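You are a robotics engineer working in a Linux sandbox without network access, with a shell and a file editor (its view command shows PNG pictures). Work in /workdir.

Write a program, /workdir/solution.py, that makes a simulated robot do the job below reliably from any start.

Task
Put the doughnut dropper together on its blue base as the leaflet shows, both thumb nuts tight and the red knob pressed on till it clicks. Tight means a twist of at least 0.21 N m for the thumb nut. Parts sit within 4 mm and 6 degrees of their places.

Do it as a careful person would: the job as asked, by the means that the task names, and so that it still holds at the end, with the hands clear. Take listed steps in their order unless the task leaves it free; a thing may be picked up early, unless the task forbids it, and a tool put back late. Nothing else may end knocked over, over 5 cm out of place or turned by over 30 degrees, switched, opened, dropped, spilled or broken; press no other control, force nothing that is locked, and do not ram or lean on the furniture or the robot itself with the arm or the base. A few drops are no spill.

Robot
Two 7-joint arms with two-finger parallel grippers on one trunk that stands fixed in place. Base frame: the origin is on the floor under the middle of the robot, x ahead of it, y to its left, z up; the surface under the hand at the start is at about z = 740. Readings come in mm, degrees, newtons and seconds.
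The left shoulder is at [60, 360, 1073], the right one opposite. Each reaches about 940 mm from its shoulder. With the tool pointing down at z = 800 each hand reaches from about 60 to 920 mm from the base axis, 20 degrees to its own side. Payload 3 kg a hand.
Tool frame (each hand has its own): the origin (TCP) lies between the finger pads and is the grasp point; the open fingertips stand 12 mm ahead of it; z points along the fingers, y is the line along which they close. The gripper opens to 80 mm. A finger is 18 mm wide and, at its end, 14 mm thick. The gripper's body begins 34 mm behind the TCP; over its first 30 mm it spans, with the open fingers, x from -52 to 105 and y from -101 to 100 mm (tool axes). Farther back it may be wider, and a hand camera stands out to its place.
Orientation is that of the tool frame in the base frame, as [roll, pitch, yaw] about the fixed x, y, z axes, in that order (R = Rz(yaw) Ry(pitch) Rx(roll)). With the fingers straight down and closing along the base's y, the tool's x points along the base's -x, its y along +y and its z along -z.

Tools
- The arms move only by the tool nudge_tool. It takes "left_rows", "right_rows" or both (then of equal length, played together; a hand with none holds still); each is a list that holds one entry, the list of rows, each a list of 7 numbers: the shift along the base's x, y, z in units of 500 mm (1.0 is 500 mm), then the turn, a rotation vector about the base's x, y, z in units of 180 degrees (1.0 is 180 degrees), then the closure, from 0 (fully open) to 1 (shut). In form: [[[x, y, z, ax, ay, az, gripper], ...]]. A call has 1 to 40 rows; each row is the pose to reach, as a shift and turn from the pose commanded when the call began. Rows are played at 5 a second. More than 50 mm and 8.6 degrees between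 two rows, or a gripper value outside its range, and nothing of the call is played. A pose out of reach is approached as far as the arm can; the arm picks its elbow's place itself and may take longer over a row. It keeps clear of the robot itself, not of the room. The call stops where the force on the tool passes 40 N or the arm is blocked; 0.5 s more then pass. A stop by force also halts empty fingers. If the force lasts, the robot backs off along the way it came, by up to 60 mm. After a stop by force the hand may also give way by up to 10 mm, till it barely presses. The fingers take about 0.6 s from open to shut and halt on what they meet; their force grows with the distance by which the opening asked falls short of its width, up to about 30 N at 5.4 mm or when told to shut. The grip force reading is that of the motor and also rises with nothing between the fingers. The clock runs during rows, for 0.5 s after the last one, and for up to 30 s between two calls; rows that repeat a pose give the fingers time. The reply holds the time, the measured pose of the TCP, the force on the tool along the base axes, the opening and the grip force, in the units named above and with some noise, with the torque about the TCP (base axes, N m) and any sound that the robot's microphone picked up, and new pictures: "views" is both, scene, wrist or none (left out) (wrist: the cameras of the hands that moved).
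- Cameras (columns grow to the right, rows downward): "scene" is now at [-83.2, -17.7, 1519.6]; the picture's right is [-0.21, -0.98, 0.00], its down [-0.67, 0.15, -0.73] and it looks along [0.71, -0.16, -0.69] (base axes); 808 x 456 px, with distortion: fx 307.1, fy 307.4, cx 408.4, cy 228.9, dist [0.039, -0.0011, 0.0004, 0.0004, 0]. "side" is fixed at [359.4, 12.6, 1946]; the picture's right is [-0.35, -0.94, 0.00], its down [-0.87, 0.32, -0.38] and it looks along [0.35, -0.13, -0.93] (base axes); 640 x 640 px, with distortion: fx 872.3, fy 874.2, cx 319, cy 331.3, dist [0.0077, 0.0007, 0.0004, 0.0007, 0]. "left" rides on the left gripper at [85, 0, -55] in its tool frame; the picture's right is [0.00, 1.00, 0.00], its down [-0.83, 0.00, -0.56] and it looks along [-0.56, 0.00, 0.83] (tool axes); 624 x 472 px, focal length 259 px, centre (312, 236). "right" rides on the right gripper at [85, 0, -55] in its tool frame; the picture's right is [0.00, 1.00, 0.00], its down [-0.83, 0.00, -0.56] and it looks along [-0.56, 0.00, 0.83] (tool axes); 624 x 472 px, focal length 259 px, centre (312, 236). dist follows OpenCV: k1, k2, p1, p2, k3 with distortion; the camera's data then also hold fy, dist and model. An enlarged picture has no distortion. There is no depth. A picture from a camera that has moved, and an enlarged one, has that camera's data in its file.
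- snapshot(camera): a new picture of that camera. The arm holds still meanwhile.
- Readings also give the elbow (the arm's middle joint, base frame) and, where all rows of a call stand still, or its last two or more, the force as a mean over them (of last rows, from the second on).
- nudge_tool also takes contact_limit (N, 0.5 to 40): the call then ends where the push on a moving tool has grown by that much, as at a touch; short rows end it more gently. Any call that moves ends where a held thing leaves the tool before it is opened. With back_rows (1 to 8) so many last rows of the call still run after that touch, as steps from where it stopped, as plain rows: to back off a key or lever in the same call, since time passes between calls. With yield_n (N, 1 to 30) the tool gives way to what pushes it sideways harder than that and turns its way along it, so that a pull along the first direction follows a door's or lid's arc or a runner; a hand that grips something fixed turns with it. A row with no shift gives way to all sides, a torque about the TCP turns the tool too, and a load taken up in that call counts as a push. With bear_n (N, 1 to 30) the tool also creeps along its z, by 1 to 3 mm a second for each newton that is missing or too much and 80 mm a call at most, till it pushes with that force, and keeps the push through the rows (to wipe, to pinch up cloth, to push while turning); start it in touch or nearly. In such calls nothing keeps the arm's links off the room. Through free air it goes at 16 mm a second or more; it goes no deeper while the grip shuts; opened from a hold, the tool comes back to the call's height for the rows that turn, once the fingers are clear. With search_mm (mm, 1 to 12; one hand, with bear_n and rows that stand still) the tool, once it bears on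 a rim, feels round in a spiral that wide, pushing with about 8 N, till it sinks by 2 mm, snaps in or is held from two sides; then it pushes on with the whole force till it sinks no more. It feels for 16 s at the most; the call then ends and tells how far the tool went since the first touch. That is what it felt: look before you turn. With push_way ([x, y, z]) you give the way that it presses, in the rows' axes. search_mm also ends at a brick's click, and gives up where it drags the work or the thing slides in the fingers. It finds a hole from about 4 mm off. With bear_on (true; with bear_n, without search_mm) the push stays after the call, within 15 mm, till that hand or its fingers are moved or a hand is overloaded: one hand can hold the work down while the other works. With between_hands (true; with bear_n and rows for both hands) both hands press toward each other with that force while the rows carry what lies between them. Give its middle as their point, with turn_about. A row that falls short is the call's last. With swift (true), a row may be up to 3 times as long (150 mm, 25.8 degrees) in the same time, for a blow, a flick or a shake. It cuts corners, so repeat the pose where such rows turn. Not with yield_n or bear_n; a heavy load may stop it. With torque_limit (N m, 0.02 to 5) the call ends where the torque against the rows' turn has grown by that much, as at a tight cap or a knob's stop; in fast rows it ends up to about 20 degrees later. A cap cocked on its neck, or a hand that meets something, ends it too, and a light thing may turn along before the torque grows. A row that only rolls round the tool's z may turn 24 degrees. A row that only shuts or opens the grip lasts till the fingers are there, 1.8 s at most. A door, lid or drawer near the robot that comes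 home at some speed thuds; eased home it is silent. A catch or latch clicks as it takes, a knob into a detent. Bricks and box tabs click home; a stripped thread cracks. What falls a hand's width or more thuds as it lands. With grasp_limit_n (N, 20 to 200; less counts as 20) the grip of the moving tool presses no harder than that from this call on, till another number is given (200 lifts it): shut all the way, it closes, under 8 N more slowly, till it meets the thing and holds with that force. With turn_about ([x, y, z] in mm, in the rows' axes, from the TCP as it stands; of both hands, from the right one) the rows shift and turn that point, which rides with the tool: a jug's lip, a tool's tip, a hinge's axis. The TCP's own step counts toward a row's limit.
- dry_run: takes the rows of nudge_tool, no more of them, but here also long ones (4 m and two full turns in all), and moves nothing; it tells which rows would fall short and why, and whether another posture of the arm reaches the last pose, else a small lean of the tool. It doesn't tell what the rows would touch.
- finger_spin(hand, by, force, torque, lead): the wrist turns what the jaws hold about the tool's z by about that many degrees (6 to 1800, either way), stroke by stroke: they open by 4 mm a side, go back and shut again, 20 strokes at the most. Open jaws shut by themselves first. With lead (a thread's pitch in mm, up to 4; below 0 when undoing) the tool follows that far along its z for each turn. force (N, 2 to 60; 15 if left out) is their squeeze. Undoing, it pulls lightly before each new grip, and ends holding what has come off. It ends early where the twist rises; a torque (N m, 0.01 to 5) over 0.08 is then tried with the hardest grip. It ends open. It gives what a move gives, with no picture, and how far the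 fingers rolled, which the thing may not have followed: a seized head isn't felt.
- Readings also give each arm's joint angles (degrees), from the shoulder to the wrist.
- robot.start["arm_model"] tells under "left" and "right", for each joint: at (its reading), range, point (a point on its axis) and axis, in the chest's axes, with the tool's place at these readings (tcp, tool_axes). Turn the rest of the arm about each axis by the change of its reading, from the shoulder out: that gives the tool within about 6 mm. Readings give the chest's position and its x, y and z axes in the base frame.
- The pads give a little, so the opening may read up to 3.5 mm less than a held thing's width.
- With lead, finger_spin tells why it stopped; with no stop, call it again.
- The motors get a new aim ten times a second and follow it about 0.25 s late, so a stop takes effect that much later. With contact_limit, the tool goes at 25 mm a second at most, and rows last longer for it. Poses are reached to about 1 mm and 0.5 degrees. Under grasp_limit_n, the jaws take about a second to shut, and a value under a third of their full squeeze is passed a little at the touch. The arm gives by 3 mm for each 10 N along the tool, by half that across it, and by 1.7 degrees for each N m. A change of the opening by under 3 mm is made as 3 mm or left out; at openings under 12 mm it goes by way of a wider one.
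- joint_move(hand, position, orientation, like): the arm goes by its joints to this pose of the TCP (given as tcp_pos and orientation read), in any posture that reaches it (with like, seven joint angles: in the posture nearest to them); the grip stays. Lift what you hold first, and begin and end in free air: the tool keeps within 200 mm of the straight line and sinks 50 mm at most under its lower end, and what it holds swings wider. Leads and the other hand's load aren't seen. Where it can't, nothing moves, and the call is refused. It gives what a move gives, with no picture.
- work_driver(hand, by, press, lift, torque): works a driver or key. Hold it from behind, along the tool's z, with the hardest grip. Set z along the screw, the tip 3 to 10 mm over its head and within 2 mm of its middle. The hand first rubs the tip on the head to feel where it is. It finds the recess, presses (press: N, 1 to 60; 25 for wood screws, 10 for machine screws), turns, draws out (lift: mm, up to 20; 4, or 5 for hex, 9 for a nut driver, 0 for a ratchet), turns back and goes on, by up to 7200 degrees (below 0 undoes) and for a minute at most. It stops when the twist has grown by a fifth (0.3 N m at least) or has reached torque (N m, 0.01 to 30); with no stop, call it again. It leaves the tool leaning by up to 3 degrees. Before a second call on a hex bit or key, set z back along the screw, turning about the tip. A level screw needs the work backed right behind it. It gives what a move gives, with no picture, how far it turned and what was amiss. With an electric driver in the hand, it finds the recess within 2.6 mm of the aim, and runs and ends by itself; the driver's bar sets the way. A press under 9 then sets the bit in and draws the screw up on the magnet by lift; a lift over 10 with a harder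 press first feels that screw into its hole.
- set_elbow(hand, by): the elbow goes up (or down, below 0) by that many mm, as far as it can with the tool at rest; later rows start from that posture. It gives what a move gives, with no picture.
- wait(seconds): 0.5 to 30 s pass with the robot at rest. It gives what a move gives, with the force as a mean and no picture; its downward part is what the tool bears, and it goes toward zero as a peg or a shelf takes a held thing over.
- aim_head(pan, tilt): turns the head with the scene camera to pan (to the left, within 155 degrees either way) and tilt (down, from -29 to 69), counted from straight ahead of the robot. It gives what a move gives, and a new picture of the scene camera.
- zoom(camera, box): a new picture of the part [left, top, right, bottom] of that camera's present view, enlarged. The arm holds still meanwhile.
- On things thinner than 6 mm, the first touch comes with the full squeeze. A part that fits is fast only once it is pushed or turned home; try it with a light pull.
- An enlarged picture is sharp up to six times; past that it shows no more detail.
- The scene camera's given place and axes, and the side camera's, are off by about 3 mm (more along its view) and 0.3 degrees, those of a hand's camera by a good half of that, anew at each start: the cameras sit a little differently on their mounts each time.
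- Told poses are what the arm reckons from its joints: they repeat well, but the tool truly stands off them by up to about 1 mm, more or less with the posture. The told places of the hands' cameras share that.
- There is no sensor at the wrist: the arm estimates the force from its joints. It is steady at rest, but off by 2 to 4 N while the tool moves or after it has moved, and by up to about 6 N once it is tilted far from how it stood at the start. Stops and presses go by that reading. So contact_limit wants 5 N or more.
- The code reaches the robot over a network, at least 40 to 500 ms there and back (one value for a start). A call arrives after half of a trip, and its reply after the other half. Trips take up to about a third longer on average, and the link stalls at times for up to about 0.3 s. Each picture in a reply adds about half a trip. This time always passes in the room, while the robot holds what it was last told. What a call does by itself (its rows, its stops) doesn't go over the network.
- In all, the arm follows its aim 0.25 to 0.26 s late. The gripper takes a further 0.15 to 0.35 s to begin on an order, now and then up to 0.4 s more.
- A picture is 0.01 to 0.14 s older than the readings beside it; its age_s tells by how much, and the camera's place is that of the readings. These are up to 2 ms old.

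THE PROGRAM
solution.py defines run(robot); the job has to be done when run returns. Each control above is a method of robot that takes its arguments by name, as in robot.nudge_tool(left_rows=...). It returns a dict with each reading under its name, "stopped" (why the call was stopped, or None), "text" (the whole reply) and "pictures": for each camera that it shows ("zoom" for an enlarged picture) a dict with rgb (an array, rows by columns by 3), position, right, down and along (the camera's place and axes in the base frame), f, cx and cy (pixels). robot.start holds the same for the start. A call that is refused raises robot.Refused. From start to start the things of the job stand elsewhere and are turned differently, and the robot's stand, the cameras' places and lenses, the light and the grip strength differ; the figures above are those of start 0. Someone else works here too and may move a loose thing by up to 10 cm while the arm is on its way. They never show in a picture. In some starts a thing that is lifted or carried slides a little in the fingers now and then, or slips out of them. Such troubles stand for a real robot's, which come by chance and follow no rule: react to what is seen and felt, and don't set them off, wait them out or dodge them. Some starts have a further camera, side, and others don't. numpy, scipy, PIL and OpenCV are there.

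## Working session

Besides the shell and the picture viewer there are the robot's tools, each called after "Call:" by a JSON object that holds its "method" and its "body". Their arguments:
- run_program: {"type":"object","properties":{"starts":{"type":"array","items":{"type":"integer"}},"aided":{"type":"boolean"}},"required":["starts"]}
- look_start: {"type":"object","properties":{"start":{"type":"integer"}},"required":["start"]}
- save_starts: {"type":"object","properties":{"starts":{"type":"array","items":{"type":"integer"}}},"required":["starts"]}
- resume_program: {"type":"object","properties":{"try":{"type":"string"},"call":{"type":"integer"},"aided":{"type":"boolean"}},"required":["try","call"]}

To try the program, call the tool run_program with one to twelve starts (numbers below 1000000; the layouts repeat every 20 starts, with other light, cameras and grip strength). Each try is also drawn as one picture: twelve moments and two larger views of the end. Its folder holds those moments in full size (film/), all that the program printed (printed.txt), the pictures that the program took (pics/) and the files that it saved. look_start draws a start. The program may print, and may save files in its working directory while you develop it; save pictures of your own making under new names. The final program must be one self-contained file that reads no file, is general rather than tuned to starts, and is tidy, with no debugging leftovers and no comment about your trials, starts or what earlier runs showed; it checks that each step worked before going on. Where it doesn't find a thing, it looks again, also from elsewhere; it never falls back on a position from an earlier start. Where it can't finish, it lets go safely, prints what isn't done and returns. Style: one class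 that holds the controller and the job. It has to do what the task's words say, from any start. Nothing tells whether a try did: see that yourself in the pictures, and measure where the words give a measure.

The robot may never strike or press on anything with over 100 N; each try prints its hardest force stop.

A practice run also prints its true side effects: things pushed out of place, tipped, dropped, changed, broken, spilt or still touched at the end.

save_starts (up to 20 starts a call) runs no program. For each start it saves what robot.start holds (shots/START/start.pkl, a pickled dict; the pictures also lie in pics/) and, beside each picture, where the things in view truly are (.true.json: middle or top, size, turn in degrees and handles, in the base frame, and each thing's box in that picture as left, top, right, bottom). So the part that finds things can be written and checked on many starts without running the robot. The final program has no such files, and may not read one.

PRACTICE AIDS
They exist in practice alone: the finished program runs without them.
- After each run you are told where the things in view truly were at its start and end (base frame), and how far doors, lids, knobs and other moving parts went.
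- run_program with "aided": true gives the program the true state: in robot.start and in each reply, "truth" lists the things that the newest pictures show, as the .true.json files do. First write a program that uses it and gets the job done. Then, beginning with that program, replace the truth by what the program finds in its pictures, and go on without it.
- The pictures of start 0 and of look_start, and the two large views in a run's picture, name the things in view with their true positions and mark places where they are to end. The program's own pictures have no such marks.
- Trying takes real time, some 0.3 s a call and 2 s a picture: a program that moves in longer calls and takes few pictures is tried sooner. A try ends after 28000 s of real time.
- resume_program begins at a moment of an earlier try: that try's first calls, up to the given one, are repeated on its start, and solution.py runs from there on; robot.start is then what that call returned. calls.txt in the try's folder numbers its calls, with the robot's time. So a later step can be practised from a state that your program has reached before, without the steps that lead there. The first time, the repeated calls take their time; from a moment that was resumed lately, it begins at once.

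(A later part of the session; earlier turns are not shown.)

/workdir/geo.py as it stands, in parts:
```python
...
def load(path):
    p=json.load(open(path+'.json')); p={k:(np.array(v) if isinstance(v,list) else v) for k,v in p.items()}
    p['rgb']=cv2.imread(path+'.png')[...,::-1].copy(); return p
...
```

```bash
cd /workdir && sed -n 341,680p src/e_job.py; cat devrun.py; cat dev_solution.py; cat solution.py; cat lg.sh; cat off.py; cat elb.py
```

```text
            self.park(hand)
        if self.base.pose is None:
            self.find_base()
        view = self.picture("scene", box_around(carry(self.board.pose, BOARD.skin), 50))
        if not self.still_there(self.base, view, 12):
            self.find_base()
        for part in self.loose:
            if part.pose is not None and not self.still_there(part, view, 8):
                part.pose = None
        for upright_only in (True, False):
            for part in sorted(self.loose, key=lambda part: -part.shape.radius):
                if part.pose is None:
                    step = float(np.clip(part.shape.radius / 12, 3, 5))
                    self.seek(part, view, self.area(step), step, upright_only)

    def note_holders(self):
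        """The parts come on pegs, rests and in cups, which stay in the way afterwards."""
        self.holders = [thing(part.shape.holder, part.pose) for part in self.loose
                        if part.shape.holder and part.pose is not None and tilt(part.pose) < 1]

    def follow_base(self, hand):
        """Measures the base and what is built on it again, from where the hand is."""
        if not self.still_there(self.base, self.picture_of(hand, self.base, 15), 10):
            raise RuntimeError("the base isn't where it was")

    def follow_held(self):
        """Looks how the part now sits between the fingers."""
        hand, part = self.held.hand, self.held.part
        tool = self.tool(hand)
        part.pose = tool @ self.held.pose
        view, axes, pivot = self.picture_of(hand, part, 10), tool[:3, :3], tool[:3, 3]
        del view.blockers[1:]
        shifts = lattice(spread(10, 1), [0], spread(10, 1)) @ axes.T
        guess = track(part, [view], self.scene(), shifts, 1, [angle * axes[:, 1] for angle in spread(16, 2)], pivot)
        pose, support = fit(guess, [view], self.scene(), [3, 0.7, 3, 2, 4, 2], 1.5, axes, pivot)
        if not support or support < 0.8 * SEEN:
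            raise RuntimeError("it doesn't sit in the fingers as it was taken")
        self.held.pose = np.linalg.inv(tool) @ pose

    # ---- choosing grips

    def ways(self, shape, pose, terrain, grips, rise=45, lifts=(0,)):
        """For each hand and grip, the least awkward way of holding a part at a pose, with room to rise from there.

        The part may be turned by its symmetries, and held higher by one of the lifts. Returns the costs, and the
        part's poses, with a row for each hand."""
        costs = np.full((len(HANDS), len(grips)), np.inf)
        poses = np.zeros((len(HANDS), len(grips), 4, 4))
        level = pose[:3, :3].T @ UP
        if shape.is_round and abs(level[2]) < 0.999:
            pose = pose @ turn(z=np.degrees(np.arctan2(level[1], level[0])))
        parts = pose @ shape.symmetries
        tools = parts @ np.array([grip.pose for grip in grips])[:, None]
        which, spin = np.nonzero(tilt(tools @ DOWN) < 66)
        tools = tools[which, spin]
        tips = np.array([fingers(grip.opening).skin for grip in grips])[which]
        body, back_body = carry(tools, BODY.skin), carry(tools @ BACK, BODY.skin)
        tips, back_tips = carry(tools, tips), carry(tools @ BACK, tips)
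        own = height_map([thing(shape, pose)], None, 0)
        free = (lift_needed(own, body, 3) < -2) & (lift_needed(own, back_tips, 2) < 0)
        free &= length(self.overreach(np.concatenate([body, back_body], 1))) == 0
        tight, roomy = (np.max([lift_needed(terrain, body, wide) + wide, lift_needed(terrain, back_body, wide) + wide,
                                lift_needed(terrain, tips, narrow) + 0.5, lift_needed(terrain, back_tips, narrow)], 0)
                        for wide, narrow in ((4, 2), (12, 6)))
        for lift in lifts:
            index = np.flatnonzero(free & (tight < lift))
            for row, hand in enumerate(HANDS if len(index) else ()):
                low = posture(self.arms[hand], shift(z=lift) @ tools[index])
                high = posture(self.arms[hand], shift(z=max(lift, rise)) @ tools[index])
                cost = (np.maximum(low.strain, high.strain) + (tilt(tools[index] @ DOWN) / 30) ** 2
                        + 0.7 * (roomy[index] > lift) + 1.5 * bool(lift) + lift / 30)
                cost[(np.maximum(low.short, high.short) > 1) | (lift_needed(terrain, low.line, 55) > -55)
                     | (length(self.overreach(low.line, 55)) > 0)] = np.inf
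                for k in np.argsort(cost):
                    if cost[k] < costs[row, which[index[k]]]:
                        costs[row, which[index[k]]] = cost[k]
                        poses[row, which[index[k]]] = shift(z=lift) @ parts[spin[index[k]]]
        return costs, poses

    def seat_pose(self, step):
        pose = self.base.pose @ shift(0, step.y, step.height)
        if step.host:
            host = self.rider(step.host)
            pose[:2, 3] = carry(self.base.pose @ host.pose, UP * host.shape.skin[:, 2].max())[:2]
        return pose

    def rider(self, shape):
        return next(rider for rider in self.base.riders if rider.shape is shape)

    def free_spots(self, part, count):
        """Roomy places on the board, or on the table just before it, that are near to both arms."""
        bare = height_map([], self.board, self.table)[0]
        taken = cv2.dilate((self.terrain(part)[0] > bare).astype(np.uint8), np.ones((5, 5), np.uint8))
        room = cv2.distanceTransform(1 - taken, cv2.DIST_L2, 3)
        width = length(part.shape.skin[:, :2]).max()
        local = np.vstack([lattice(spread(150 - width, 15), spread(330 - width, 15), [0]),
                           lattice([-200 - width], spread(300, 15), [0])])
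        places = carry(self.board.pose, local)
        far = np.max([length((places - arm.points[0])[:, :2]) for arm in self.arms.values()], 0)
        merit = np.minimum(room[map_cells(places)], width + 110) - 0.4 * np.maximum(far - 700, 0) - 25 * (local[:, 0] < -160)
        merit[room[map_cells(places)] < width + 20] = -np.inf
        spots = []
        while len(spots) < count and merit.max() > -np.inf:
            spots.append(places[merit.argmax()])
            merit[length(places - spots[-1]) < 90] = -np.inf
        return self.floor(np.array(spots).reshape(-1, 3))

    def plan(self, part, step):
        """Chooses the hand and the grip that bring a part to its seat, or else to a better place to take it from.

        A part that is held keeps its hand and grip. Without a step it is only to be put down."""
        shape, terrain = part.shape, self.terrain(part)
        extra = np.array([grip.cost for grip in shape.grips])

        def into_seat(grips):
            return self.ways(shape, self.seat_pose(step), terrain, grips, step.entry - step.height + HOVER,
                             (0, step.slack / 2, step.slack))

        def choice(costs, goals, final, more=0):
            index = np.unravel_index((takes + costs).argmin(), costs.shape)
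            return Record(cost=(takes + costs)[index] + more, hand=HANDS[index[0]], grip=grips[index[1]],
                          start=starts[index], end=goals[index], final=final)

        if self.held:
            grips = [Record(pose=np.linalg.inv(self.held.pose), opening=self.held.opening)]
            takes = np.array([[0 if self.holding(hand) else np.inf] for hand in HANDS])
            starts = np.tile(part.pose, (len(HANDS), 1, 1, 1))
        else:
            grips = shape.grips
            takes, starts = self.ways(shape, part.pose, terrain, grips)
            takes = takes + extra
        best = choice(*into_seat(grips), True) if step else Record(cost=np.inf)
        if best.cost > 8 and takes.min() < np.inf:
            puts = into_seat(shape.grips)[0] + extra if step else extra
            for spot in self.free_spots(part, 4):
                for rest in resting_poses(shape, True)[::15]:
                    onward = (self.ways(shape, shift(*spot) @ rest, terrain, shape.grips)[0] + puts).min()
                    option = choice(*self.ways(shape, shift(*spot) @ rest, terrain, grips), False, 2 + min(onward, 30))
                    best = min(best, option, key=lambda entry: entry.cost)
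        if best.cost == np.inf:
            raise RuntimeError("no hand can get at it or bring it on from where it is")
        return best

    # ---- handling

    def take(self, part, step):
        """Looks at a part from close by and picks it up."""
        plan = self.plan(part, step)
        for _ in range(3):
            hand = plan.hand
            self.use(hand)
            self.closure[hand] = 0.0
            self.stand_over(hand, plan.start @ plan.grip.pose)
            if not self.still_there(part, self.picture_of(hand, part, 22), 16):
                part.pose = None
                raise RuntimeError("it isn't where it was")
            plan = self.plan(part, step)
            if plan.hand == hand:
                break
        hand, grip = plan.hand, plan.grip
        self.reach_for(hand, plan.start @ grip.pose, grip.opening)
        self.set_fingers(hand, 0)
        if not -4.5 < self.opening(hand) - grip.width < 2.5 or self.opening(hand) < 1:
            self.let_go(hand, grip.opening)
            raise RuntimeError("the fingers didn't close on it as they should")
        inside = np.linalg.inv(self.tool(hand)) @ plan.start
        inside[1, 3] = np.linalg.inv(grip.pose)[1, 3]
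        self.held = Record(hand=hand, part=part, pose=inside, opening=grip.opening)
        self.move(hand, [shift(z=45) @ self.tool(hand)], pace=15, settle=0)
        self.follow_held()

    def reach_for(self, hand, goal, opening):
        """Brings the open fingers gently around what they are to grip."""
        self.closure[hand] = 1 - opening / 80
        near = goal @ BACK
        self.travel(hand, shift(z=self.headroom(hand, near, self.terrain())) @ near)
        if not (self.feel(hand, near, 2) and self.feel(hand, goal, 2.5)):
            self.move(hand, [self.tool(hand) @ BACK], pace=12)
            raise RuntimeError("something is in the hand's way")

    def let_go(self, hand, opening):
        self.held = None
        self.set_fingers(hand, opening)
        self.move(hand, [self.tool(hand) @ BACK], pace=12, settle=0)

    def tool_for(self, pose):
        """The tool's pose that puts the held part at a pose."""
        return pose @ np.linalg.inv(self.held.pose)

    def set_down(self, pose):
        """Stands the held part on a free spot."""
        hand, part = self.held.hand, self.held.part
        self.travel(hand, self.tool_for(shift(z=25) @ pose))
        self.follow_held()
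        self.move(hand, [self.tool_for(shift(z=10) @ pose)], pace=12)
        if not self.move(hand, [self.tool_for(shift(z=-8) @ pose)], pace=3, settle=0, contact_limit=6):
            raise RuntimeError("there is nothing to stand it on")
        part.pose = pose
        self.let_go(hand, self.held.opening)

    def line_up(self, step):
        """Measures the held part and its seat from close by."""
        hand = self.held.hand
        self.follow_held()
        self.follow_base(hand)
        mouth = carry(self.seat_pose(step), UP * (step.entry - step.height))
        if step.y or step.host is PLUNGER:
            view = self.picture(hand, box_around(mouth[None], 14))
            self.base.pose = fit(self.base, [view], self.scene(self.base), [0.7, 0.7, 0.2, 0, 0, 0], reach=1, pivot=mouth)[0]

    def insert(self, step, end):
        """Lowers the held part into its seat; end is its planned pose at the moment of letting go."""
        hand, part = self.held.hand, self.held.part
        lift = (carry(end, part.shape.middle) - carry(self.seat_pose(step), part.shape.middle))[2]
        spin = np.linalg.inv(shift(z=lift) @ self.seat_pose(step)) @ end

        def tool_at(height):
            return self.tool_for(shift(z=height - step.height) @ self.seat_pose(step) @ spin)

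        self.travel(hand, tool_at(step.entry + HOVER))
        for attempt in range(4):
            self.line_up(step)
            self.go_exactly(hand, tool_at(step.entry + 4))
            self.clicked = False
            if self.feel(hand, tool_at(step.height + lift - (0 if lift > 0.5 else 3)), 8 if step.shape is KNOB else 5.5):
                break
            self.move(hand, [shift(z=(tool_at(step.entry + HOVER) - self.tool(hand))[2, 3]) @ self.tool(hand)], pace=15)
        else:
            raise RuntimeError("it doesn't go into its place")
        part.pose = self.seat_pose(step) @ spin
        if step.shape is KNOB:
            self.press(hand)
        self.let_go(hand, min(self.held.opening, self.opening(hand) + 14))

    def press(self, hand):
        """Presses down, harder each time, till the knob clicks."""
        for limit in (14, 10, 8):
            if not self.clicked:
                self.move(hand, [shift(z=-14) @ self.tool(hand)], pace=2, settle=0, contact_limit=limit)

    def check(self, hand, part, pose):
        """Looks from a little farther back whether a part that was let go sits at the pose, and notes where it is."""
        self.closure[hand] = 0.0
        self.stand_over(hand, self.tool(hand), 45)
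        view, others = self.picture_of(hand, part, 12), self.scene(part)
        guess = track(moved(part, pose), [view], others, lattice(spread(2, 1), spread(2, 1), np.arange(-2, 12.0)), 1)
        part.pose, support = fit(guess, [view], others, [1, 1, 1, 1, 1, 2])
        if not support or support < 0.8 * SEEN:
            part.pose = None
            raise RuntimeError("it isn't to be seen in its place")
        if length(middle_of(part) - carry(pose, part.shape.middle)) > 3 or length(turn_between(part.pose, pose)) > 4:
            raise RuntimeError("it doesn't sit right")

    # ---- the job

    def mount(self, step):
        """Brings a part to its place and from then on counts it as a part of the base."""
        parts = [part for part in self.loose if part.shape is step.shape and part.pose is not None]
        if not parts:
            raise RuntimeError("it is nowhere to be seen")
        part = min(parts, key=lambda part: length(middle_of(part) - self.seat_pose(step)[:3, 3]))
        for _ in range(4):
            self.take(part, step)
            plan = self.plan(part, step)
            if plan.final:
                self.insert(step, plan.end)
                self.check(plan.hand, part, part.pose)
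                self.loose = without(self.loose, part)
                self.base.riders.append(thing(part.shape, np.linalg.inv(self.base.pose) @ part.pose))
                return
            self.set_down(plan.end)
        raise RuntimeError("it can't be brought to its place")

    def tighten(self, step):
        """Runs the nut on this step's post down its thread and tightens it."""
        rider = self.base.riders.pop()
        nut = thing(NUT, self.base.pose @ shift(0, step.y, middle_of(rider)[2] - NUT.middle[2]))
        grip = min(NUT.grips, key=lambda grip: grip.cost)
        costs, poses = self.ways(NUT, nut.pose, self.terrain(), [grip])
        self.base.riders.append(rider)
        if costs.min() == np.inf:
            raise RuntimeError("no hand can turn it there")
        hand = HANDS[costs.argmin()]
        self.use(hand)
        self.reach_for(hand, poses[costs.argmin(), 0] @ grip.pose, grip.opening)
        for _ in range(6):
            if self.call("finger_spin", hand=hand, by=1800, lead=THREAD_PITCH, torque=TWIST)["stopped"]:
                break
        self.let_go(hand, 50)
        self.base.riders.pop()
        self.closure[hand] = 0.0
        self.stand_over(hand, self.tool(hand), 45)
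        self.follow_base(hand)
        nut.pose = self.base.pose @ shift(0, step.y, NUT_SEATED)
        self.check(hand, nut, nut.pose)
        self.base.riders.append(thing(NUT, shift(0, step.y, NUT_SEATED)))

    def prepare(self):
        for hand in HANDS:
            self.calibrate(hand)
        self.survey()
        self.measure_base()
        self.note_holders()

    def recover(self):
        """Puts down what is held and looks at everything anew."""
        if self.held:
            self.move(self.held.hand, [shift(z=20) @ self.tool(self.held.hand)], pace=12)
            self.set_down(self.plan(self.held.part, None).end)
        self.survey()

    def persist(self, name, action, *arguments):
        """Does a task, and after each trouble recovers and begins it again."""
        for attempt in range(ATTEMPTS):
            try:
                if attempt:
                    self.recover()
                return action(*arguments)
            except RuntimeError as trouble:
                print(f"{name}: {trouble}")
        raise RuntimeError(name)

    def run(self):
        self.prepare()
        for step in LEAFLET[len(self.base.riders):]:
            self.persist(step.shape.name, self.mount, step)
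            if step.shape is NUT:
                self.tighten(step)
        for hand in HANDS:
            self.park(hand)


def run(robot):
    Assembler(robot).run()
"""dev wrapper: logs calls, fits, truth; saves states for resuming"""
import sys,time,pickle,traceback,os,json
import numpy as np, cv2
import prog
from prog import *
np.set_printoptions(precision=1,suppress=True,linewidth=200)
TN={'base':'dropper base','drip pan':'drip pan','spacer tube':'spacer tube','bridge plate':'bridge plate','thumb nut':'thumb nut','forming sleeve':'forming sleeve','batter hopper':'batter hopper','plunger':'dropper plunger','knob':'plunger knob'}
SH={s.name:s for s in (BOARD,BASE,PAN,SPACER,BRIDGE,NUT,SLEEVE,HOPPER,PLUNGER,KNOB)}
def drawn(view,things,others=(),col=(0,255,0),text=None,im=None):
    if im is None: im=np.ascontiguousarray(view.rgb[...,::-1].astype(np.uint8))
    for t in things:
        P,_=outline(t,view,[o for o in list(others)+list(view.blockers) if o is not t])
        for u in project(view,P): cv2.circle(im,tuple(np.round((u-.5)*16).astype(int)),13,col,-1,cv2.LINE_AA,4)
    if text: cv2.putText(im,text,(4,14),0,.5,(0,255,255))
    return im
def dump_thing(t): return (getattr(t.shape,'name',None) or next(('H'+k for k,s in SH.items() if s.holder is t.shape),None),t.pose,[dump_thing(r) for r in t.riders],{k:v for k,v in vars(t).items() if k not in('shape','pose','riders')})
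def load_thing(d):
    t=thing(SH[d[0]] if d[0] in SH else SH[d[0][1:]].holder,d[1],[load_thing(r) for r in d[2]]); vars(t).update(d[3]); return t
def dump_state(a):
    d={}
    for k,v in vars(a).items():
        if k in('robot','held') or callable(v): continue
        if k in('board','base'): d[k]=dump_thing(v)
        elif k in('loose','holders'): d[k]=[dump_thing(t) for t in v]
        elif k=='readings': d[k]={x:y for x,y in v.items() if x not in('pictures','truth')}
        else: d[k]=v
    return d
def load_state(a,d):
    for k,v in d.items():
        setattr(a,k,load_thing(v) if k in('board','base') else [load_thing(t) for t in v] if k in('loose','holders') else v)
    a.held=None
def run(robot,resume=None,action=None):
    f=open('out.txt','w',buffering=1); os.makedirs('dbg',exist_ok=True)
    S=Record(n=0,truth={},prev={},depth=0,t0=time.time(),a=None,views=0,quiet=False)
    def log(*x): print(f'[{S.n}]'+' '*S.depth,*x,file=f)
    class Proxy:
        start=robot.start; Refused=robot.Refused
        def __getattr__(s,name):
            def g(**k):
                S.n+=1; r=getattr(robot,name)(**k)
                extra=[x for x in r['text'].split('\n') if not x.startswith(('left_','right_','clock','chest','head pan','right joints allow','left joints allow'))]
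                h='left' if 'left_rows' in k or k.get('hand')=='left' else 'right'
                if name not in('zoom','snapshot') and h+'_tcp_pos' in r:
                    ex=' | '.join(extra).replace('the force on the tool changed by as much as was asked','TOUCH').replace("; the commanded pose now lies on the row's line, as far along as the tool got",'')
                    log('   .',name[:11],h[0],len(k[h+'_rows'][0]) if h+'_rows' in k else '',{x:y for x,y in k.items() if 'rows' not in x and x!='hand'} or '','t',r['clock'],np.array(r[h+'_tcp_pos']),'o',r[h+'_opening'],'F',r[h+'_force'],'q',np.round(r[h+'_joint angles']).astype(int),'elb',np.round(r[h+'_elbow']).astype(int),ex)
                if r.get('truth'):
                    T={}
                    for t in r['truth']: T.setdefault(t['name'],[]).append(t)
                    S.truth=T
                    for n,ts in T.items():
                        for t in ts:
                            old=S.prev.get(n,[])
                            if old and len(old)>=len(ts) and min(np.linalg.norm(np.subtract(t['centre'],o['centre'])) for o in old)>3 and not(S.a.held and TN[S.a.held.part.shape.name]==n): log('   TRUTH moved',n,t['centre'],'yaw',t['yaw'],'tilt',t['tilt'])
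                        if len(ts)>=len(S.prev.get(n,[])): S.prev[n]=ts
                return r
            return g
    ofit=prog.fit; oview=prog.make_view
    def mview(p,c,b=()):
        v=oview(p,c,b); v.n=S.n; v.best=-1
        pickle.dump(dict(rgb=cv2.imencode('.png',p['rgb'])[1],f=p['f'],cx=p['cx'],cy=p['cy'],camera=c,truth=S.truth,state={k:x for k,x in dump_state(S.a).items() if k not in('cameras','arms')},held=S.a.held and (S.a.held.hand,S.a.held.part.shape.name,S.a.held.pose),blockers=[x.pose for x in b]),open(f'dbg/{S.n:03d}.pkl','wb'))
        return v
    def lfit(item,views,others,*a,**k):
        pose,sup=ofit(item,views,others,*a,**k); name=getattr(item.shape,'name','pads'); m=carry(pose,item.shape.middle)
        ts=S.truth.get(TN.get(name),[]); e=''
        if ts:
            t=min(ts,key=lambda t:np.linalg.norm(m-t['centre'])); e=f"err {m-t['centre']} ttilt {t['tilt']}"
        if not(S.quiet and (not sup or sup<.6)): log('   fit',name,[v.n for v in views],'sup',sup and round(sup,2),m,'tilt',round(float(tilt(pose)),1),'d',m-middle_of(item),e)
        for v in views:
            if sup and sup>.3 or not hasattr(v,'im'):
                v.im=drawn(v,[moved(item,pose)],others,(0,255,0) if sup and sup>SEEN else (0,0,255),None if hasattr(v,'im') else f'{v.n} {name} {sup and round(sup,2)}',getattr(v,'im',None)); cv2.imwrite(f'dbg/{v.n:03d}.jpg',v.im)
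        return pose,sup
    prog.fit=lfit; prog.make_view=mview
    if resume:
        d=pickle.load(open(resume,'rb')); Proxy.start=dict(pickle.load(open('/workdir/shots/0/start.pkl','rb'))); S.n=d.pop('n')
    a=S.a=Assembler(Proxy())
    if resume: load_state(a,d)
    def wrap(name):
        o=getattr(a,name)
        def g(*x,**k):
            if name in('mount','survey','tighten','prepare','recover') and not a.held: pickle.dump(dict(dump_state(a),n=S.n),open(f'dbg/state{S.n:03d}.st','wb'))
            log(name,*[getattr(getattr(y,'shape',None),'name','') if not isinstance(y,str) else y for y in x[:2]],f'(real {time.time()-S.t0:.0f}s)'); S.depth+=1; S.quiet=name=='survey'
            before=a.held and a.held.pose
            try: r=o(*x,**k)
            except RuntimeError as e:
                if not hasattr(e,'seen'): e.seen=1; log('TROUBLE',e)
                raise
            finally: S.depth-=1; S.quiet=False
            if name=='plan':
                t0,t1=r.start@r.grip.pose,r.end@r.grip.pose; ang=lambda t:(round(float(np.degrees(np.arctan2(t[1,1],t[0,1])))-90),round(float(tilt(t@DOWN))))
                log('  ->',r.hand,'final' if r.final else 'STAGE','cost',round(r.cost,2),'yaw/lean',ang(t0),ang(t1),t0[:3,3],t1[:3,3])
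            if name=='follow_held': log('  -> held change',(a.held.pose-before)[:3,3],turn_between(before,a.held.pose))
            if name=='calibrate': log('  ->',np.round((a.mounts[x[0]]-CAMERA_MOUNT)[:3,3],2).tolist())
            return r
        setattr(a,name,g)
    for n in 'calibrate survey measure_base mount plan take insert set_down check tighten follow_held press prepare recover find inspect sweep'.split():
        if hasattr(a,n): wrap(n)
    try:
        if action: action(a,log)
        else: a.run()
        log('END real',round(time.time()-S.t0))
    except Exception: log('CRASH',traceback.format_exc()); print('CRASH')
    finally: prog.fit=ofit; prog.make_view=oview
import sys; sys.path.insert(0,'/workdir')
import devrun
def run(robot): devrun.run(robot)
import sys; sys.path.insert(0,'/workdir')
import devrun, prog
prog.Assembler.tighten=lambda s,step:None
def run(robot): devrun.run(robot)
# usage: lg.sh run [from [to]] [all]
f=$(ls -d /workdir/runs/$1*/ | head -1)out.txt
awk -v a=${2:-0} -v b=${3:-99999} '{n=substr($1,2)+0; if($1!~/^\[/ || (n>=a&&n<=b)) print}' $f | if [ -z "$4" ]; then grep -vE "^\[[0-9]+\] +\. (nudge_tool .*\] $)|^\[[0-9]+\] +(plan|follow_held|take|insert|check) "; else cat; fi | sed -E 's/ elb \[[^]]*\]//; s/ +/ /g; s/\[ /[/g' | cut -c1-230
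"""offline helpers"""
import pickle,time,sys,glob
import numpy as np, cv2
import prog, devrun
from prog import *
from devrun import drawn,load_state,load_thing,SH,TN
from mont import mont
class Fake:
    start=pickle.load(open('/workdir/shots/0/start.pkl','rb'))
    class Refused(Exception): pass
def ld(run,n):
    d=pickle.load(open(glob.glob(f'/workdir/runs/{run}*/dbg/{n:03d}.pkl')[0],'rb'))
    a=Assembler(Fake()); load_state(a,d['state'])
    v=make_view(dict(rgb=cv2.imdecode(d['rgb'],1),f=d['f'],cx=d['cx'],cy=d['cy']),d['camera'])
    v.truth=d['truth']; v.a=a; v.d=d; v.hand=None
    for h in HANDS:
        if d['blockers'] and np.allclose(d['blockers'][0],a.tool(h)): v.blockers=[thing(fingers(a.opening(h)),a.tool(h))]; v.hand=h
    return v
def show(ims,cols=2,w=None,out='/workdir/tmp/a.png'): mont(ims,out,cols,w)
import re,sys,glob,numpy as np
from off import *
a=Assembler(Fake())
def rows(d):
    for l in open(d+'/out.txt'):
        m=re.search(r'^\[(\d+)\] +\. (\w+) (\w) .*? t [\d.]+ \[([^\]]*)\].* q \[([^\]]*)\] elb \[([^\]]*)\](.*)',l)
        if m: yield int(m[1]),m[2],m[3],*[np.array(m[k].split(),float) for k in(4,5,6)],m[7]
def swivel(h,q,e):
    arm=a.arms['right' if h=='r' else 'left']; w=forward(arm,q[None])[1][0][4]-arm.points[0]; n=np.cross(UP,w); return (e-arm.points[0])@n/length(n)
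if __name__=='__main__':
  for d in sorted(glob.glob(f'runs/{sys.argv[1]}*')):
    R=[r for r in rows(d) if r[2]=='r']; o=sorted(R,key=lambda r:r[5][1])
    print(d,'min elbow y near',[(r[0],r[5][:2].astype(int).tolist()) for r in o if r[5][0]<150][:2],'far',[(r[0],r[5][:2].astype(int).tolist()) for r in o if r[5][0]>150][:2],'leant',[r[0] for r in R if 'leant' in r[6]])
  if len(sys.argv)>2:
    last=None
    for r in R:
        s=swivel('r',r[4],r[5])
        if last is None or length(r[3]-last)>100: print(r[0],r[3].astype(int),r[4].astype(int),'ey',int(r[5][1]),'sw',int(s),end=' | '); last=r[3]
```

```bash
cd /workdir && python elb.py 018_start3 1; echo; grep -n "leant" runs/018*/out.txt | cut -c1-420
```

```text
runs/018_start3 min elbow y near [(153, [-31, -430]), (152, [-8, -420])] far [(83, [320, -332]), (81, [338, -331])] leant [152, 153]
1 [ 456 -257 1007] [  8 -19   6 149   3  50  12] ey -354 sw 12 | 7 [ 439 -359 1139] [ 19 -34 -16 140  -9  73 -82] ey -418 sw -62 | 11 [ 739 -148  941] [ 23  37  -8  85   6  59 -16] ey -269 sw 16 | 15 [655 155 836] [ 45  54  -4  74 -13  40 -38] ey -148 sw 8 | 23 [ 736 -113  830] [ 34  44 -14  95 -11  31 -28] ey -223 sw 31 | 33 [757  21 882] [ 38  64 -21  48  20  71  82] ey -185 sw 24 | 42 [ 773 -213  965] [ 19  33 -10  90  12  48 -28] ey -294 sw 19 | 49 [ 773 -212  833] [ 18  45  -8  90  16  37 -30] ey -283 sw 19 | 54 [ 439 -359 1140] [ 17 -34 -14 140  -8  73 -82] ey -410 sw -53 | 77 [ 721 -389  844] [  12   38  -16  101   14   44 -103] ey -330 sw 35 | 85 [ 772 -133  911] [ 27  47 -13  73  10  61 -78] ey -247 sw 22 | 95 [693   4 832] [ 49  53 -26  79  26  54  32] ey -159 sw 56 | 103 [ 773 -212  914] [ 28  44 -22  79  18  60 -28] ey -258 sw 41 | 113 [692  64 832] [ 42  56 -12  68  12  57 -32] ey -167 sw 21 | 121 [770 -52 913] [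 33  54 -16  60  14  68 -28] ey -216 sw 20 | 133 [ 811 -302  862] [ 11  52 -10  71   9  58 -90] ey -316 sw 19 | 141 [ 773 -133  926] [ 28  47 -16  71  12  64 -34] ey -244 sw 30 | 152 [ 464 -341 1139] [ 24 -29 -19 136  -9  72 -76] ey -420 sw -60 | 
runs/018_start0/out.txt:285:[155]      . nudge_tool r 19  t 278.8 [ 467.9 -339.4 1138.2] o 80.0 F [-0.8, -2.1, 0.1] q [ 25 -29 -19 136 -10  72 -75] elb [  -5 -421 1387] the right forearm leant on something, up to 22 N | stops so far: 1 | stopped in row 17 (right hand): the arm was blocked; the commanded pose is now the measured one
runs/018_start0/out.txt:289:[156]      . nudge_tool r 4  t 280.1 [ 447.8 -353.7 1140.8] o 80.0 F [-1.4, -1.2, 0.0] q [ 24 -33 -20 139 -11  73 -78] elb [ -27 -430 1380] the right forearm leant on something, up to 20 N | stops so far: 2 | stopped in row 3 (right hand): the arm was blocked; the commanded pose is now the measured one
runs/018_start0/out.txt:301:[158]      . nudge_tool l 21  t 287.0 [772.5  95.8 897.1] o 79.8 F [0.2, 1.5, -0.8] q [ -6  50  34  80 -28  49 -12] elb [ 349  341 1223] the right forearm leant on something, up to 17 N | stops so far: 2
runs/018_start0/out.txt:305:[160]      . nudge_tool l 5  t 290.5 [776.7  92.1 858.7] o 23.9 F [2.6, -0.6, -0.1] q [ -4  54  32  78 -29  47 -11] elb [ 360  335 1201] the right forearm leant on something, up to 10 N | stops so far: 2
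runs/018_start0/out.txt:306:[161]      . nudge_tool l 1 {'contact_limit': 7} t 291.3 [777.7  92.2 857.6] o 23.9 F [2.1, -0.5, 0.4] q [ -4  55  32  78 -29  47 -12] elb [ 360  335 1199] the right forearm leant on something, up to 11 N | stops so far: 2
runs/018_start0/out.txt:307:[162]      . nudge_tool l 5 {'contact_limit': 7} t 292.9 [780.3  89.7 833.5] o 23.9 F [0.4, 0.2, 0.8] q [ -2  57  31  76 -29  45 -12] elb [ 366  330 1184] the right forearm leant on something, up to 10 N | stops so far: 2
runs/018_start0/out.txt:308:[163]      . nudge_tool l 2  t 294.3 [780.3  89.2 833.5] o 4.6 F [0.5, 1.7, 0.0] q [ -2  57  30  76 -29  46 -11] elb [ 366  329 1184] the right forearm leant on something, up to 10 N | stops so far: 2
runs/018_start0/out.txt:309:[164]      . nudge_tool l 4  t 295.6 [779.9  89.4 878.4] o 4.5 F [0.4, -0.6, -4.3] q [ -3  53  32  77 -27  49 -12] elb [ 357  332 1206] the right forearm leant on something, up to 10 N | stops so far: 2
runs/018_start0/out.txt:316:[166]      . nudge_tool l 14  t 299.8 [ 694.4 -129.4  981.3] o 4.4 F [2.2, 1.5, -1.5] q [ 14  58  43  56 -29  68 -43] elb [ 338  236 1190] the right forearm leant on something, up to 11 N | stops so far: 2
runs/018_start0/out.txt:321:[169]      . nudge_tool l 5  t 302.1 [ 693.4 -129.8  950.1] o 4.4 F [1.7, 1.3, -3.3] q [ 13  59  42  58 -29  65 -42] elb [ 342  237 1182] the right forearm leant on something, up to 10 N | stops so far: 2
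runs/018_start0/out.txt:322:[170]      . nudge_tool l 4 {'contact_limit': 7} t 303.9 [ 694.  -130.6  933.8] o 4.4 F [0.9, 1.7, 1.0] q [ 13  60  41  59 -30  63 -42] elb [ 344  237 1176] the right forearm leant on something, up to 10 N | stops so far: 2 | stopped in row 4 (left hand): TOUCH
runs/018_start0/out.txt:323:[171]      . nudge_tool l 2  t 305.1 [ 693.9 -130.4  933.8] o 18.4 F [1.1, 2.1, 0.9] q [ 13  60  41  59 -30  63 -42] elb [ 344  237 1177] the right forearm leant on something, up to 7 N | stops so far: 2
runs/018_start0/out.txt:324:[172]      . nudge_tool l 3  t 306.3 [ 693.7 -125.   958.7] o 18.4 F [1.0, 1.1, -4.2] q [ 12  58  42  60 -29  65 -43] elb [ 341  241 1190] the right forearm leant on something, up to 10 N | stops so far: 2
runs/018_start0/out.txt:326:[173]      . nudge_tool l 5  t 308.1 [ 692.7 -116.6 1001.9] o 80.0 F [0.8, 0.5, -1.2] q [ 12  55  43  59 -27  69 -44] elb [ 335  246 1207] the right forearm leant on something, up to 11 N | stops so far: 2
runs/018_start0/out.txt:332:[175]      . nudge_tool l 23  t 314.7 [ 439.8  360.1 1140.6] o 80.0 F [1.3, -0.4, -0.4] q [ -35  -38   29  139   18   75 -107] elb [ -28  250 1368] the right forearm leant on something, up to 20 N | stops so far: 2
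runs/018_start0/out.txt:333:[176]      . nudge_tool r 20  t 319.5 [ 735.2 -429.5 1030.8] o 80.0 F [0.2, -2.2, 0.7] q [ 13  26 -22  90  11  66  42] elb [ 271 -345 1322] the right forearm leant on something, up to 8 N | stops so far: 2
runs/018_start3/out.txt:282:[152]      . nudge_tool r 20  t 325.4 [ 464.6 -341.7 1139. ] o 79.8 F [1.2, 1.8, -0.8] q [ 24 -29 -19 136  -9  72 -76] elb [  -8 -420 1387] the right forearm leant on something, up to 21 N | stops so far: 1 | stopped in row 19 (right hand): the arm was blocked; the commanded pose is now the measured one
runs/018_start3/out.txt:286:[153]      . nudge_tool r 4  t 327.0 [ 443.5 -357.1 1140.6] o 79.8 F [2.1, -0.1, -1.0] q [ 24 -34 -20 139 -11  73 -79] elb [ -31 -430 1379] the right forearm leant on something, up to 20 N | stops so far: 2 | stopped in row 4 (right hand): the arm was blocked; the commanded pose is now the measured one
runs/018_start3/out.txt:298:[155]      . nudge_tool l 21  t 334.9 [782.  117.9 894.1] o 79.8 F [-1.6, -0.7, 0.9] q [  5  44  15  86   7  37 -51] elb [ 334  315 1246] the right forearm leant on something, up to 8 N | stops so far: 2
runs/018_start3/out.txt:302:[157]      . nudge_tool l 5  t 338.9 [792.3 105.6 856.8] o 24.3 F [-1.3, 0.5, 0.6] q [  7  50  14  82   6  35 -50] elb [ 349  306 1216] the right forearm leant on something, up to 5 N | stops so far: 2
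runs/018_start3/out.txt:306:[161]      . nudge_tool l 4  t 346.0 [795.5  98.1 878.3] o 0.0 F [-1.1, 0.6, 1.6] q [  7  49  14  80   6  38 -49] elb [ 346  304 1221] the right forearm leant on something, up to 7 N | stops so far: 2 | stopped in row 4 (left hand): the held thing left the tool; the commanded pose is now the measured one
```

View /workdir/start0/pics/000_scene.png

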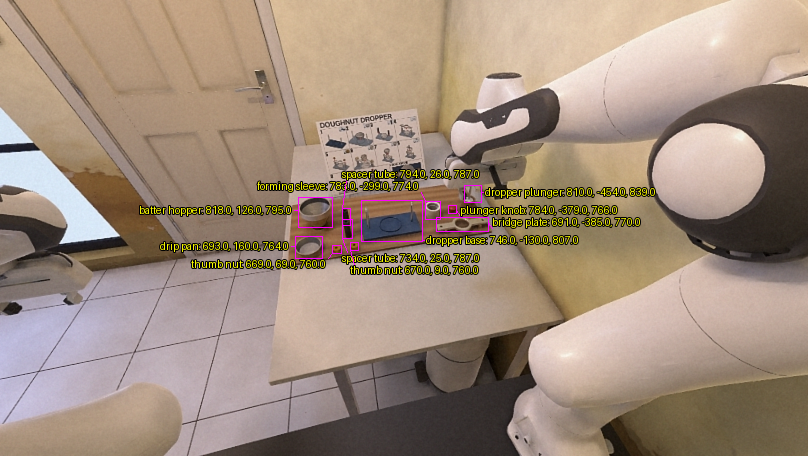

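```bash
cd /workdir && python elb.py 018; python elb.py 018_start2 1; echo; python elb.py 017 1; echo; python - <<'E'
import pickle,numpy as np
np.set_printoptions(precision=1,suppress=True,linewidth=200)
for s in range(20):
    d=pickle.load(open(f'shots/{s}/start.pkl','rb'))
    print(s,d['right_tcp_pos'],d['right_joint angles'],d['right_elbow'],'|',d['left_tcp_pos'],d['head pan, tilt'],list(d['pictures']))
E
```

```text
runs/018_start0 min elbow y near [(156, [-27, -430]), (155, [-5, -421])] far [(177, [342, -352]), (179, [349, -351])] leant [155, 156, 176]
runs/018_start2 min elbow y near [(7, [-37, -409]), (209, [-37, -378])] far [(78, [318, -411]), (79, [319, -410])] leant []
runs/018_start3 min elbow y near [(153, [-31, -430]), (152, [-8, -420])] far [(83, [320, -332]), (81, [338, -331])] leant [152, 153]
runs/018_start4 min elbow y near [(172, [-35, -428]), (7, [-37, -411])] far [(193, [362, -367]), (199, [361, -361])] leant []
runs/018_start5 min elbow y near [(177, [-37, -421]), (7, [-36, -417])] far [(197, [364, -369]), (203, [362, -364])] leant []
runs/018_start6 min elbow y near [(7, [-37, -395]), (56, [-37, -373])] far [(203, [356, -418]), (201, [366, -417])] leant []
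runs/018_start7 min elbow y near [(7, [-37, -410]), (56, [-38, -389])] far [(204, [361, -400]), (186, [362, -393])] leant []
runs/018_start8 min elbow y near [(7, [-37, -418]), (146, [-37, -387])] far [(78, [319, -377]), (76, [308, -376])] leant []
runs/018_start2 min elbow y near [(7, [-37, -409]), (209, [-37, -378])] far [(78, [318, -411]), (79, [319, -410])] leant []
1 [ 490 -341 1028] [  2 -17   0 144   0  53   2] ey -360 sw 0 | 7 [ 440 -360 1140] [ 16 -33 -14 140  -8  73 -83] ey -409 sw -53 | 11 [ 704 -247  941] [ 17  26  -8 102   5  52 -23] ey -309 sw 13 | 16 [678  45 867] [ 40  45  -6  83 -14  48 -34] ey -184 sw 13 | 21 [671  91 772] [ 46  59  -9  74 -12  43 -10] ey -146 sw 16 | 25 [ 712 -199  828] [ 28  38 -14 108 -14  24 -28] ey -256 sw 36 | 36 [742 -66 883] [  15   48   11   76  -10   58 -107] ey -268 sw -18 | 44 [ 748 -141  965] [ 21  37  -5  81   4  62 -28] ey -274 sw 9 | 49 [ 748 -142  833] [ 20  47  -4  84   4  49 -27] ey -264 sw 12 | 54 [801 -69 883] [ 19  63   5  47  -4  70 -67] ey -249 sw -4 | 62 [ 741 -301  965] [ 13  30  -9  93   5  58 -25] ey -323 sw 13 | 69 [ 741 -301  833] [ 12  41  -8  95   6  44 -26] ey -317 sw 16 | 74 [ 677 -474  845] [-11  31   1 110   0  39 -98] ey -405 sw -3 | 82 [ 745 -222  912] [  8  36   4  90  -4  54 -74] ey -320 sw -8 | 93 [675 -78 832] [ 35  41 -12  97  11  44  48] ey -221 sw 27 | 102 [ 748 -141  914] [ 18  40  -1  83   1  57 -26] ey -277 sw 3 | 113 [678 -19 832] [ 27  45   2  88  -1  47 -15] ey -230 sw -4 | 121 [ 741 -301  914] [ 10  33  -6  95   4  52 -25] ey -327 sw 10 | 131 [ 773 -392  863] [ -6  43   4  86  -4  51 -90] ey -383 sw -8 | 139 [ 745 -222  926] [ 15  35  -4  89   2  56 -18] ey -302 sw 6 | 148 [776  31 896] [ 22  62  10  49  -2  62 -48] ey -227 sw -9 | 156 [ 720 -175  973] [ 15  24   0 102   2  43 -14] ey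 -306 sw 0 | 167 [ 765 -441  985] [  7  32 -17  87  11  59  43] ey -356 sw 27 | 168 [ 789 -545  978] [  0  45 -22  67  17  70  68] ey -392 sw 32 | 176 [ 746 -223 1058] [15 28 -4 81  3 71 12] ey -310 sw 3 | 187 [ 770 -472  835] [  1  47 -12  84  12  50  15] ey -374 sw 24 | 195 [ 747 -223 1039] [ 11  29   1  82  -1  69 -15] ey -317 sw -3 | 209 [ 440 -359 1141] [  6 -32  -5 139  -3  73 -87] ey -378 sw -19 | 
runs/017_start1 min elbow y near [(7, [-39, -394]), (1, [66, -360])] far [(77, [331, -410]), (76, [331, -409])] leant []
1 [ 521 -393 1055] [ -4 -14   0 136   0  57  -4] ey -360 sw 0 | 7 [ 439 -360 1139] [ 11 -33 -10 140  -5  72 -85] ey -394 sw -38 | 11 [ 738 -147  941] [ 18  36  -1  86   1  58 -13] ey -283 sw 2 | 15 [688  59 900] [ 36  44  -1  79 -10  50  14] ey -197 sw 1 | 16 [652 163 835] [ 38  56   7  72 -25  43 -31] ey -163 sw -13 | 24 [ 728 -108  829] [ 26  43  -4  96 -22  32 -19] ey -245 sw 9 | 34 [753  27 882] [  20   64   19   48  -18   70 -100] ey -225 sw -18 | 43 [760 -50 963] [ 20  48   7  62  -6  70 -19] ey -254 sw -12 | 49 [761 -50 858] [ 20  55   7  65  -6  60 -19] ey -248 sw -13 | 62 [ 765 -208  963] [-11  35  25  91   5  49 -71] ey -374 sw -48 | 67 [ 763 -208  834] [-10  47  23  92   3  36 -73] ey -376 sw -53 | 72 [ 706 -386  844] [-16  35  14 105 -12  42 -85] ey -408 sw -30 | 80 [ 763 -127  906] [  6  46  17  76 -15  60 -65] ey -305 sw -29 | 91 [686  12 832] [31 49  0 81  0 51 46] ey -211 sw -1 | 99 [761 -47 914] [ 18  52  10  63  -9  67 -18] ey -254 sw -14 | 121 [686  72 832] [ 26  56  13  68 -12  57 -20] ey -207 sw -22 | 129 [ 763 -206  913] [  8  40   5  83  -5  58 -15] ey -313 sw -6 | 153 [ 801 -299  863] [ -5  50  14  75 -13  57 -78] ey -367 sw -28 | 161 [ 761 -125  924] [ 12  44   9  75  -8  62 -23] ey -289 sw -15 | 172 [ 439 -359 1140] [ -1 -32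   1 140   1  73 -91] ey -357 sw 3 | 191 [ 750 -423 1030] [-6 28  1 85  0 67 49] ey -382 sw -1 | 194 [ 826 -455  939] [-4 51 -5 60  4 69 81] ey -388 sw 6 | 200 [ 759 -126 1058] [ 9 38 14 66 -9 77 22] ey -299 sw -17 | 209 [ 801 -380  836] [-12  52  14  76 -14  54 -40] ey -401 sw -26 | 217 [ 761 -127 1038] [  7  39  18  68 -14  75 -21] ey -304 sw -26 | 251 [607  36 782] [ 20  47  18  95 -20  41 -12] ey -239 sw -46 | 257 [ 439 -359 1140] [ -6 -32   5 140   3  73 -93] ey -341 sw 20 | 259 [606  38 824] [ 19  43  19  96 -19  44 -13] ey -245 sw -43 | 267 [ 762 -127 1039] [  7  40  17  66 -12  76 -22] ey -302 sw -21 | 289 [ 439 -359 1140] [ -7 -33   6 140   3  72 -93] ey -340 sw 21 | 
0 [514.8, -338.0, 1044.2] [1.6, -14.0, 1.2, 138.3, 0.3, 55.7, 2.5] [64.0, -357.9, 1399.9] | [409.9, 592.0, 1000.7] [-12.4, 43.2] ['scene', 'right', 'left', 'side']
1 [521.3, -393.5, 1055.0] [-4.2, -13.6, 0.0, 136.3, 0.0, 57.0, -4.3] [66.0, -360.1, 1399.9] | [603.4, 206.9, 1064.3] [-11.8, 44.5] ['scene', 'right', 'left', 'side']
2 [490.1, -341.1, 1028.6] [2.0, -17.2, 0.5, 144.0, 0.2, 53.2, 2.3] [44.9, -360.1, 1399.1] | [679.9, 108.2, 1102.4] [-10.9, 41.0] ['scene', 'right', 'left', 'side']
3 [456.8, -257.2, 1007.8] [8.0, -19.2, 6.5, 149.1, 2.8, 50.0, 12.3] [32.1, -354.1, 1398.0] | [504.8, 166.6, 1094.7] [-8.7, 41.4] ['scene', 'right', 'left', 'side']
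4 [480.5, -258.0, 1097.4] [5.7, -21.3, 7.3, 137.0, 3.0, 64.2, 11.2] [20.0, -353.0, 1396.9] | [587.4, 121.3, 1012.2] [-2.9, 41.4] ['scene', 'right', 'left', 'side']
5 [469.0, -244.1, 1084.5] [8.4, -22.1, 6.8, 139.6, 2.9, 62.3, 13.5] [16.0, -357.0, 1396.9] | [516.6, 176.1, 1024.7] [-8.0, 40.8] ['scene', 'right', 'left', 'side']
6 [535.9, -374.2, 1045.9] [-1.9, -10.5, 0.2, 134.4, 0.0, 56.1, -1.8] [84.0, -359.9, 1398.9] | [529.1, 191.2, 1023.1] [-3.4, 40.7] ['scene', 'right', 'left', 'side']
7 [488.0, -256.5, 999.5] [6.8, -12.9, 6.8, 144.4, 2.0, 48.5, 12.0] [67.9, -349.0, 1399.0] | [532.1, 137.8, 1020.2] [-7.3, 41.4] ['scene', 'right', 'left', 'side']
8 [460.6, -257.0, 1014.0] [8.1, -19.2, 6.3, 148.1, 2.7, 50.9, 12.3] [32.7, -355.2, 1398.0] | [543.8, 106.7, 1063.2] [-12.0, 43.6] ['scene', 'right', 'left', 'side']
9 [478.3, -253.6, 1010.7] [6.8, -15.6, 7.4, 145.1, 2.6, 50.4, 12.2] [53.1, -350.0, 1398.9] | [682.9, 125.4, 1041.7] [-10.7, 41.2] ['scene', 'right', 'left', 'side']
10 [585.4, -302.3, 1048.4] [4.7, -1.9, 1.5, 124.4, -0.1, 57.5, 6.2] [130.9, -352.0, 1392.1] | [583.5, 141.7, 1078.1] [-16.9, 35.7] ['scene', 'right', 'left', 'side']
11 [602.7, -344.0, 1010.6] [1.8, 3.0, -0.1, 124.2, 0.0, 52.8, 1.7] [158.9, -356.8, 1384.1] | [538.7, 191.3, 1074.3] [-3.0, 43.2] ['scene', 'right', 'left', 'side']
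12 [582.4, -285.1, 1060.7] [5.3, -2.7, 2.8, 123.4, 0.2, 59.3, 8.0] [127.0, -349.8, 1393.0] | [543.3, 112.3, 1101.7] [-3.1, 42.3] ['scene', 'right', 'left', 'side']
13 [605.9, -318.8, 1049.5] [5.5, 1.2, -1.1, 120.4, 0.0, 58.4, 4.3] [149.1, -353.1, 1387.1] | [678.2, 152.3, 1018.3] [-11.4, 43.9] ['scene', 'right', 'left', 'side']
14 [491.0, -244.3, 1017.3] [7.7, -13.6, 7.2, 142.1, 2.2, 51.4, 13.3] [64.1, -348.9, 1399.2] | [542.1, 135.4, 1034.0] [-9.4, 42.2] ['scene', 'right', 'left', 'side']
15 [532.6, -305.9, 1047.1] [1.6, -10.7, 4.8, 134.4, 1.1, 56.3, 5.6] [82.0, -352.0, 1399.0] | [678.5, 158.5, 1002.1] [-12.6, 43.1] ['scene', 'right', 'left', 'side']
16 [477.6, -286.6, 1100.1] [4.7, -22.9, 4.8, 138.1, 2.0, 64.8, 8.2] [12.0, -356.9, 1395.9] | [504.7, 156.0, 1074.1] [-5.7, 41.5] ['scene', 'right', 'left', 'side']
17 [541.2, -296.9, 1036.9] [2.7, -8.4, 4.7, 133.6, 0.7, 54.8, 6.7] [95.0, -351.8, 1398.0] | [539.2, 165.3, 1045.5] [-3.7, 41.7] ['scene', 'right', 'left', 'side']
18 [436.8, -318.4, 1006.2] [1.9, -24.8, 4.4, 154.3, 2.5, 50.4, 4.4] [2.0, -356.0, 1393.9] | [511.3, 173.7, 1003.0] [-5.2, 41.1] ['scene', 'right', 'left', 'side']
19 [530.6, -258.2, 1050.7] [6.6, -10.0, 5.4, 133.1, 1.2, 56.9, 11.3] [85.1, -349.1, 1397.9] | [604.2, 102.7, 1076.5] [-12.0, 43.7] ['scene', 'right', 'left', 'side']
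```

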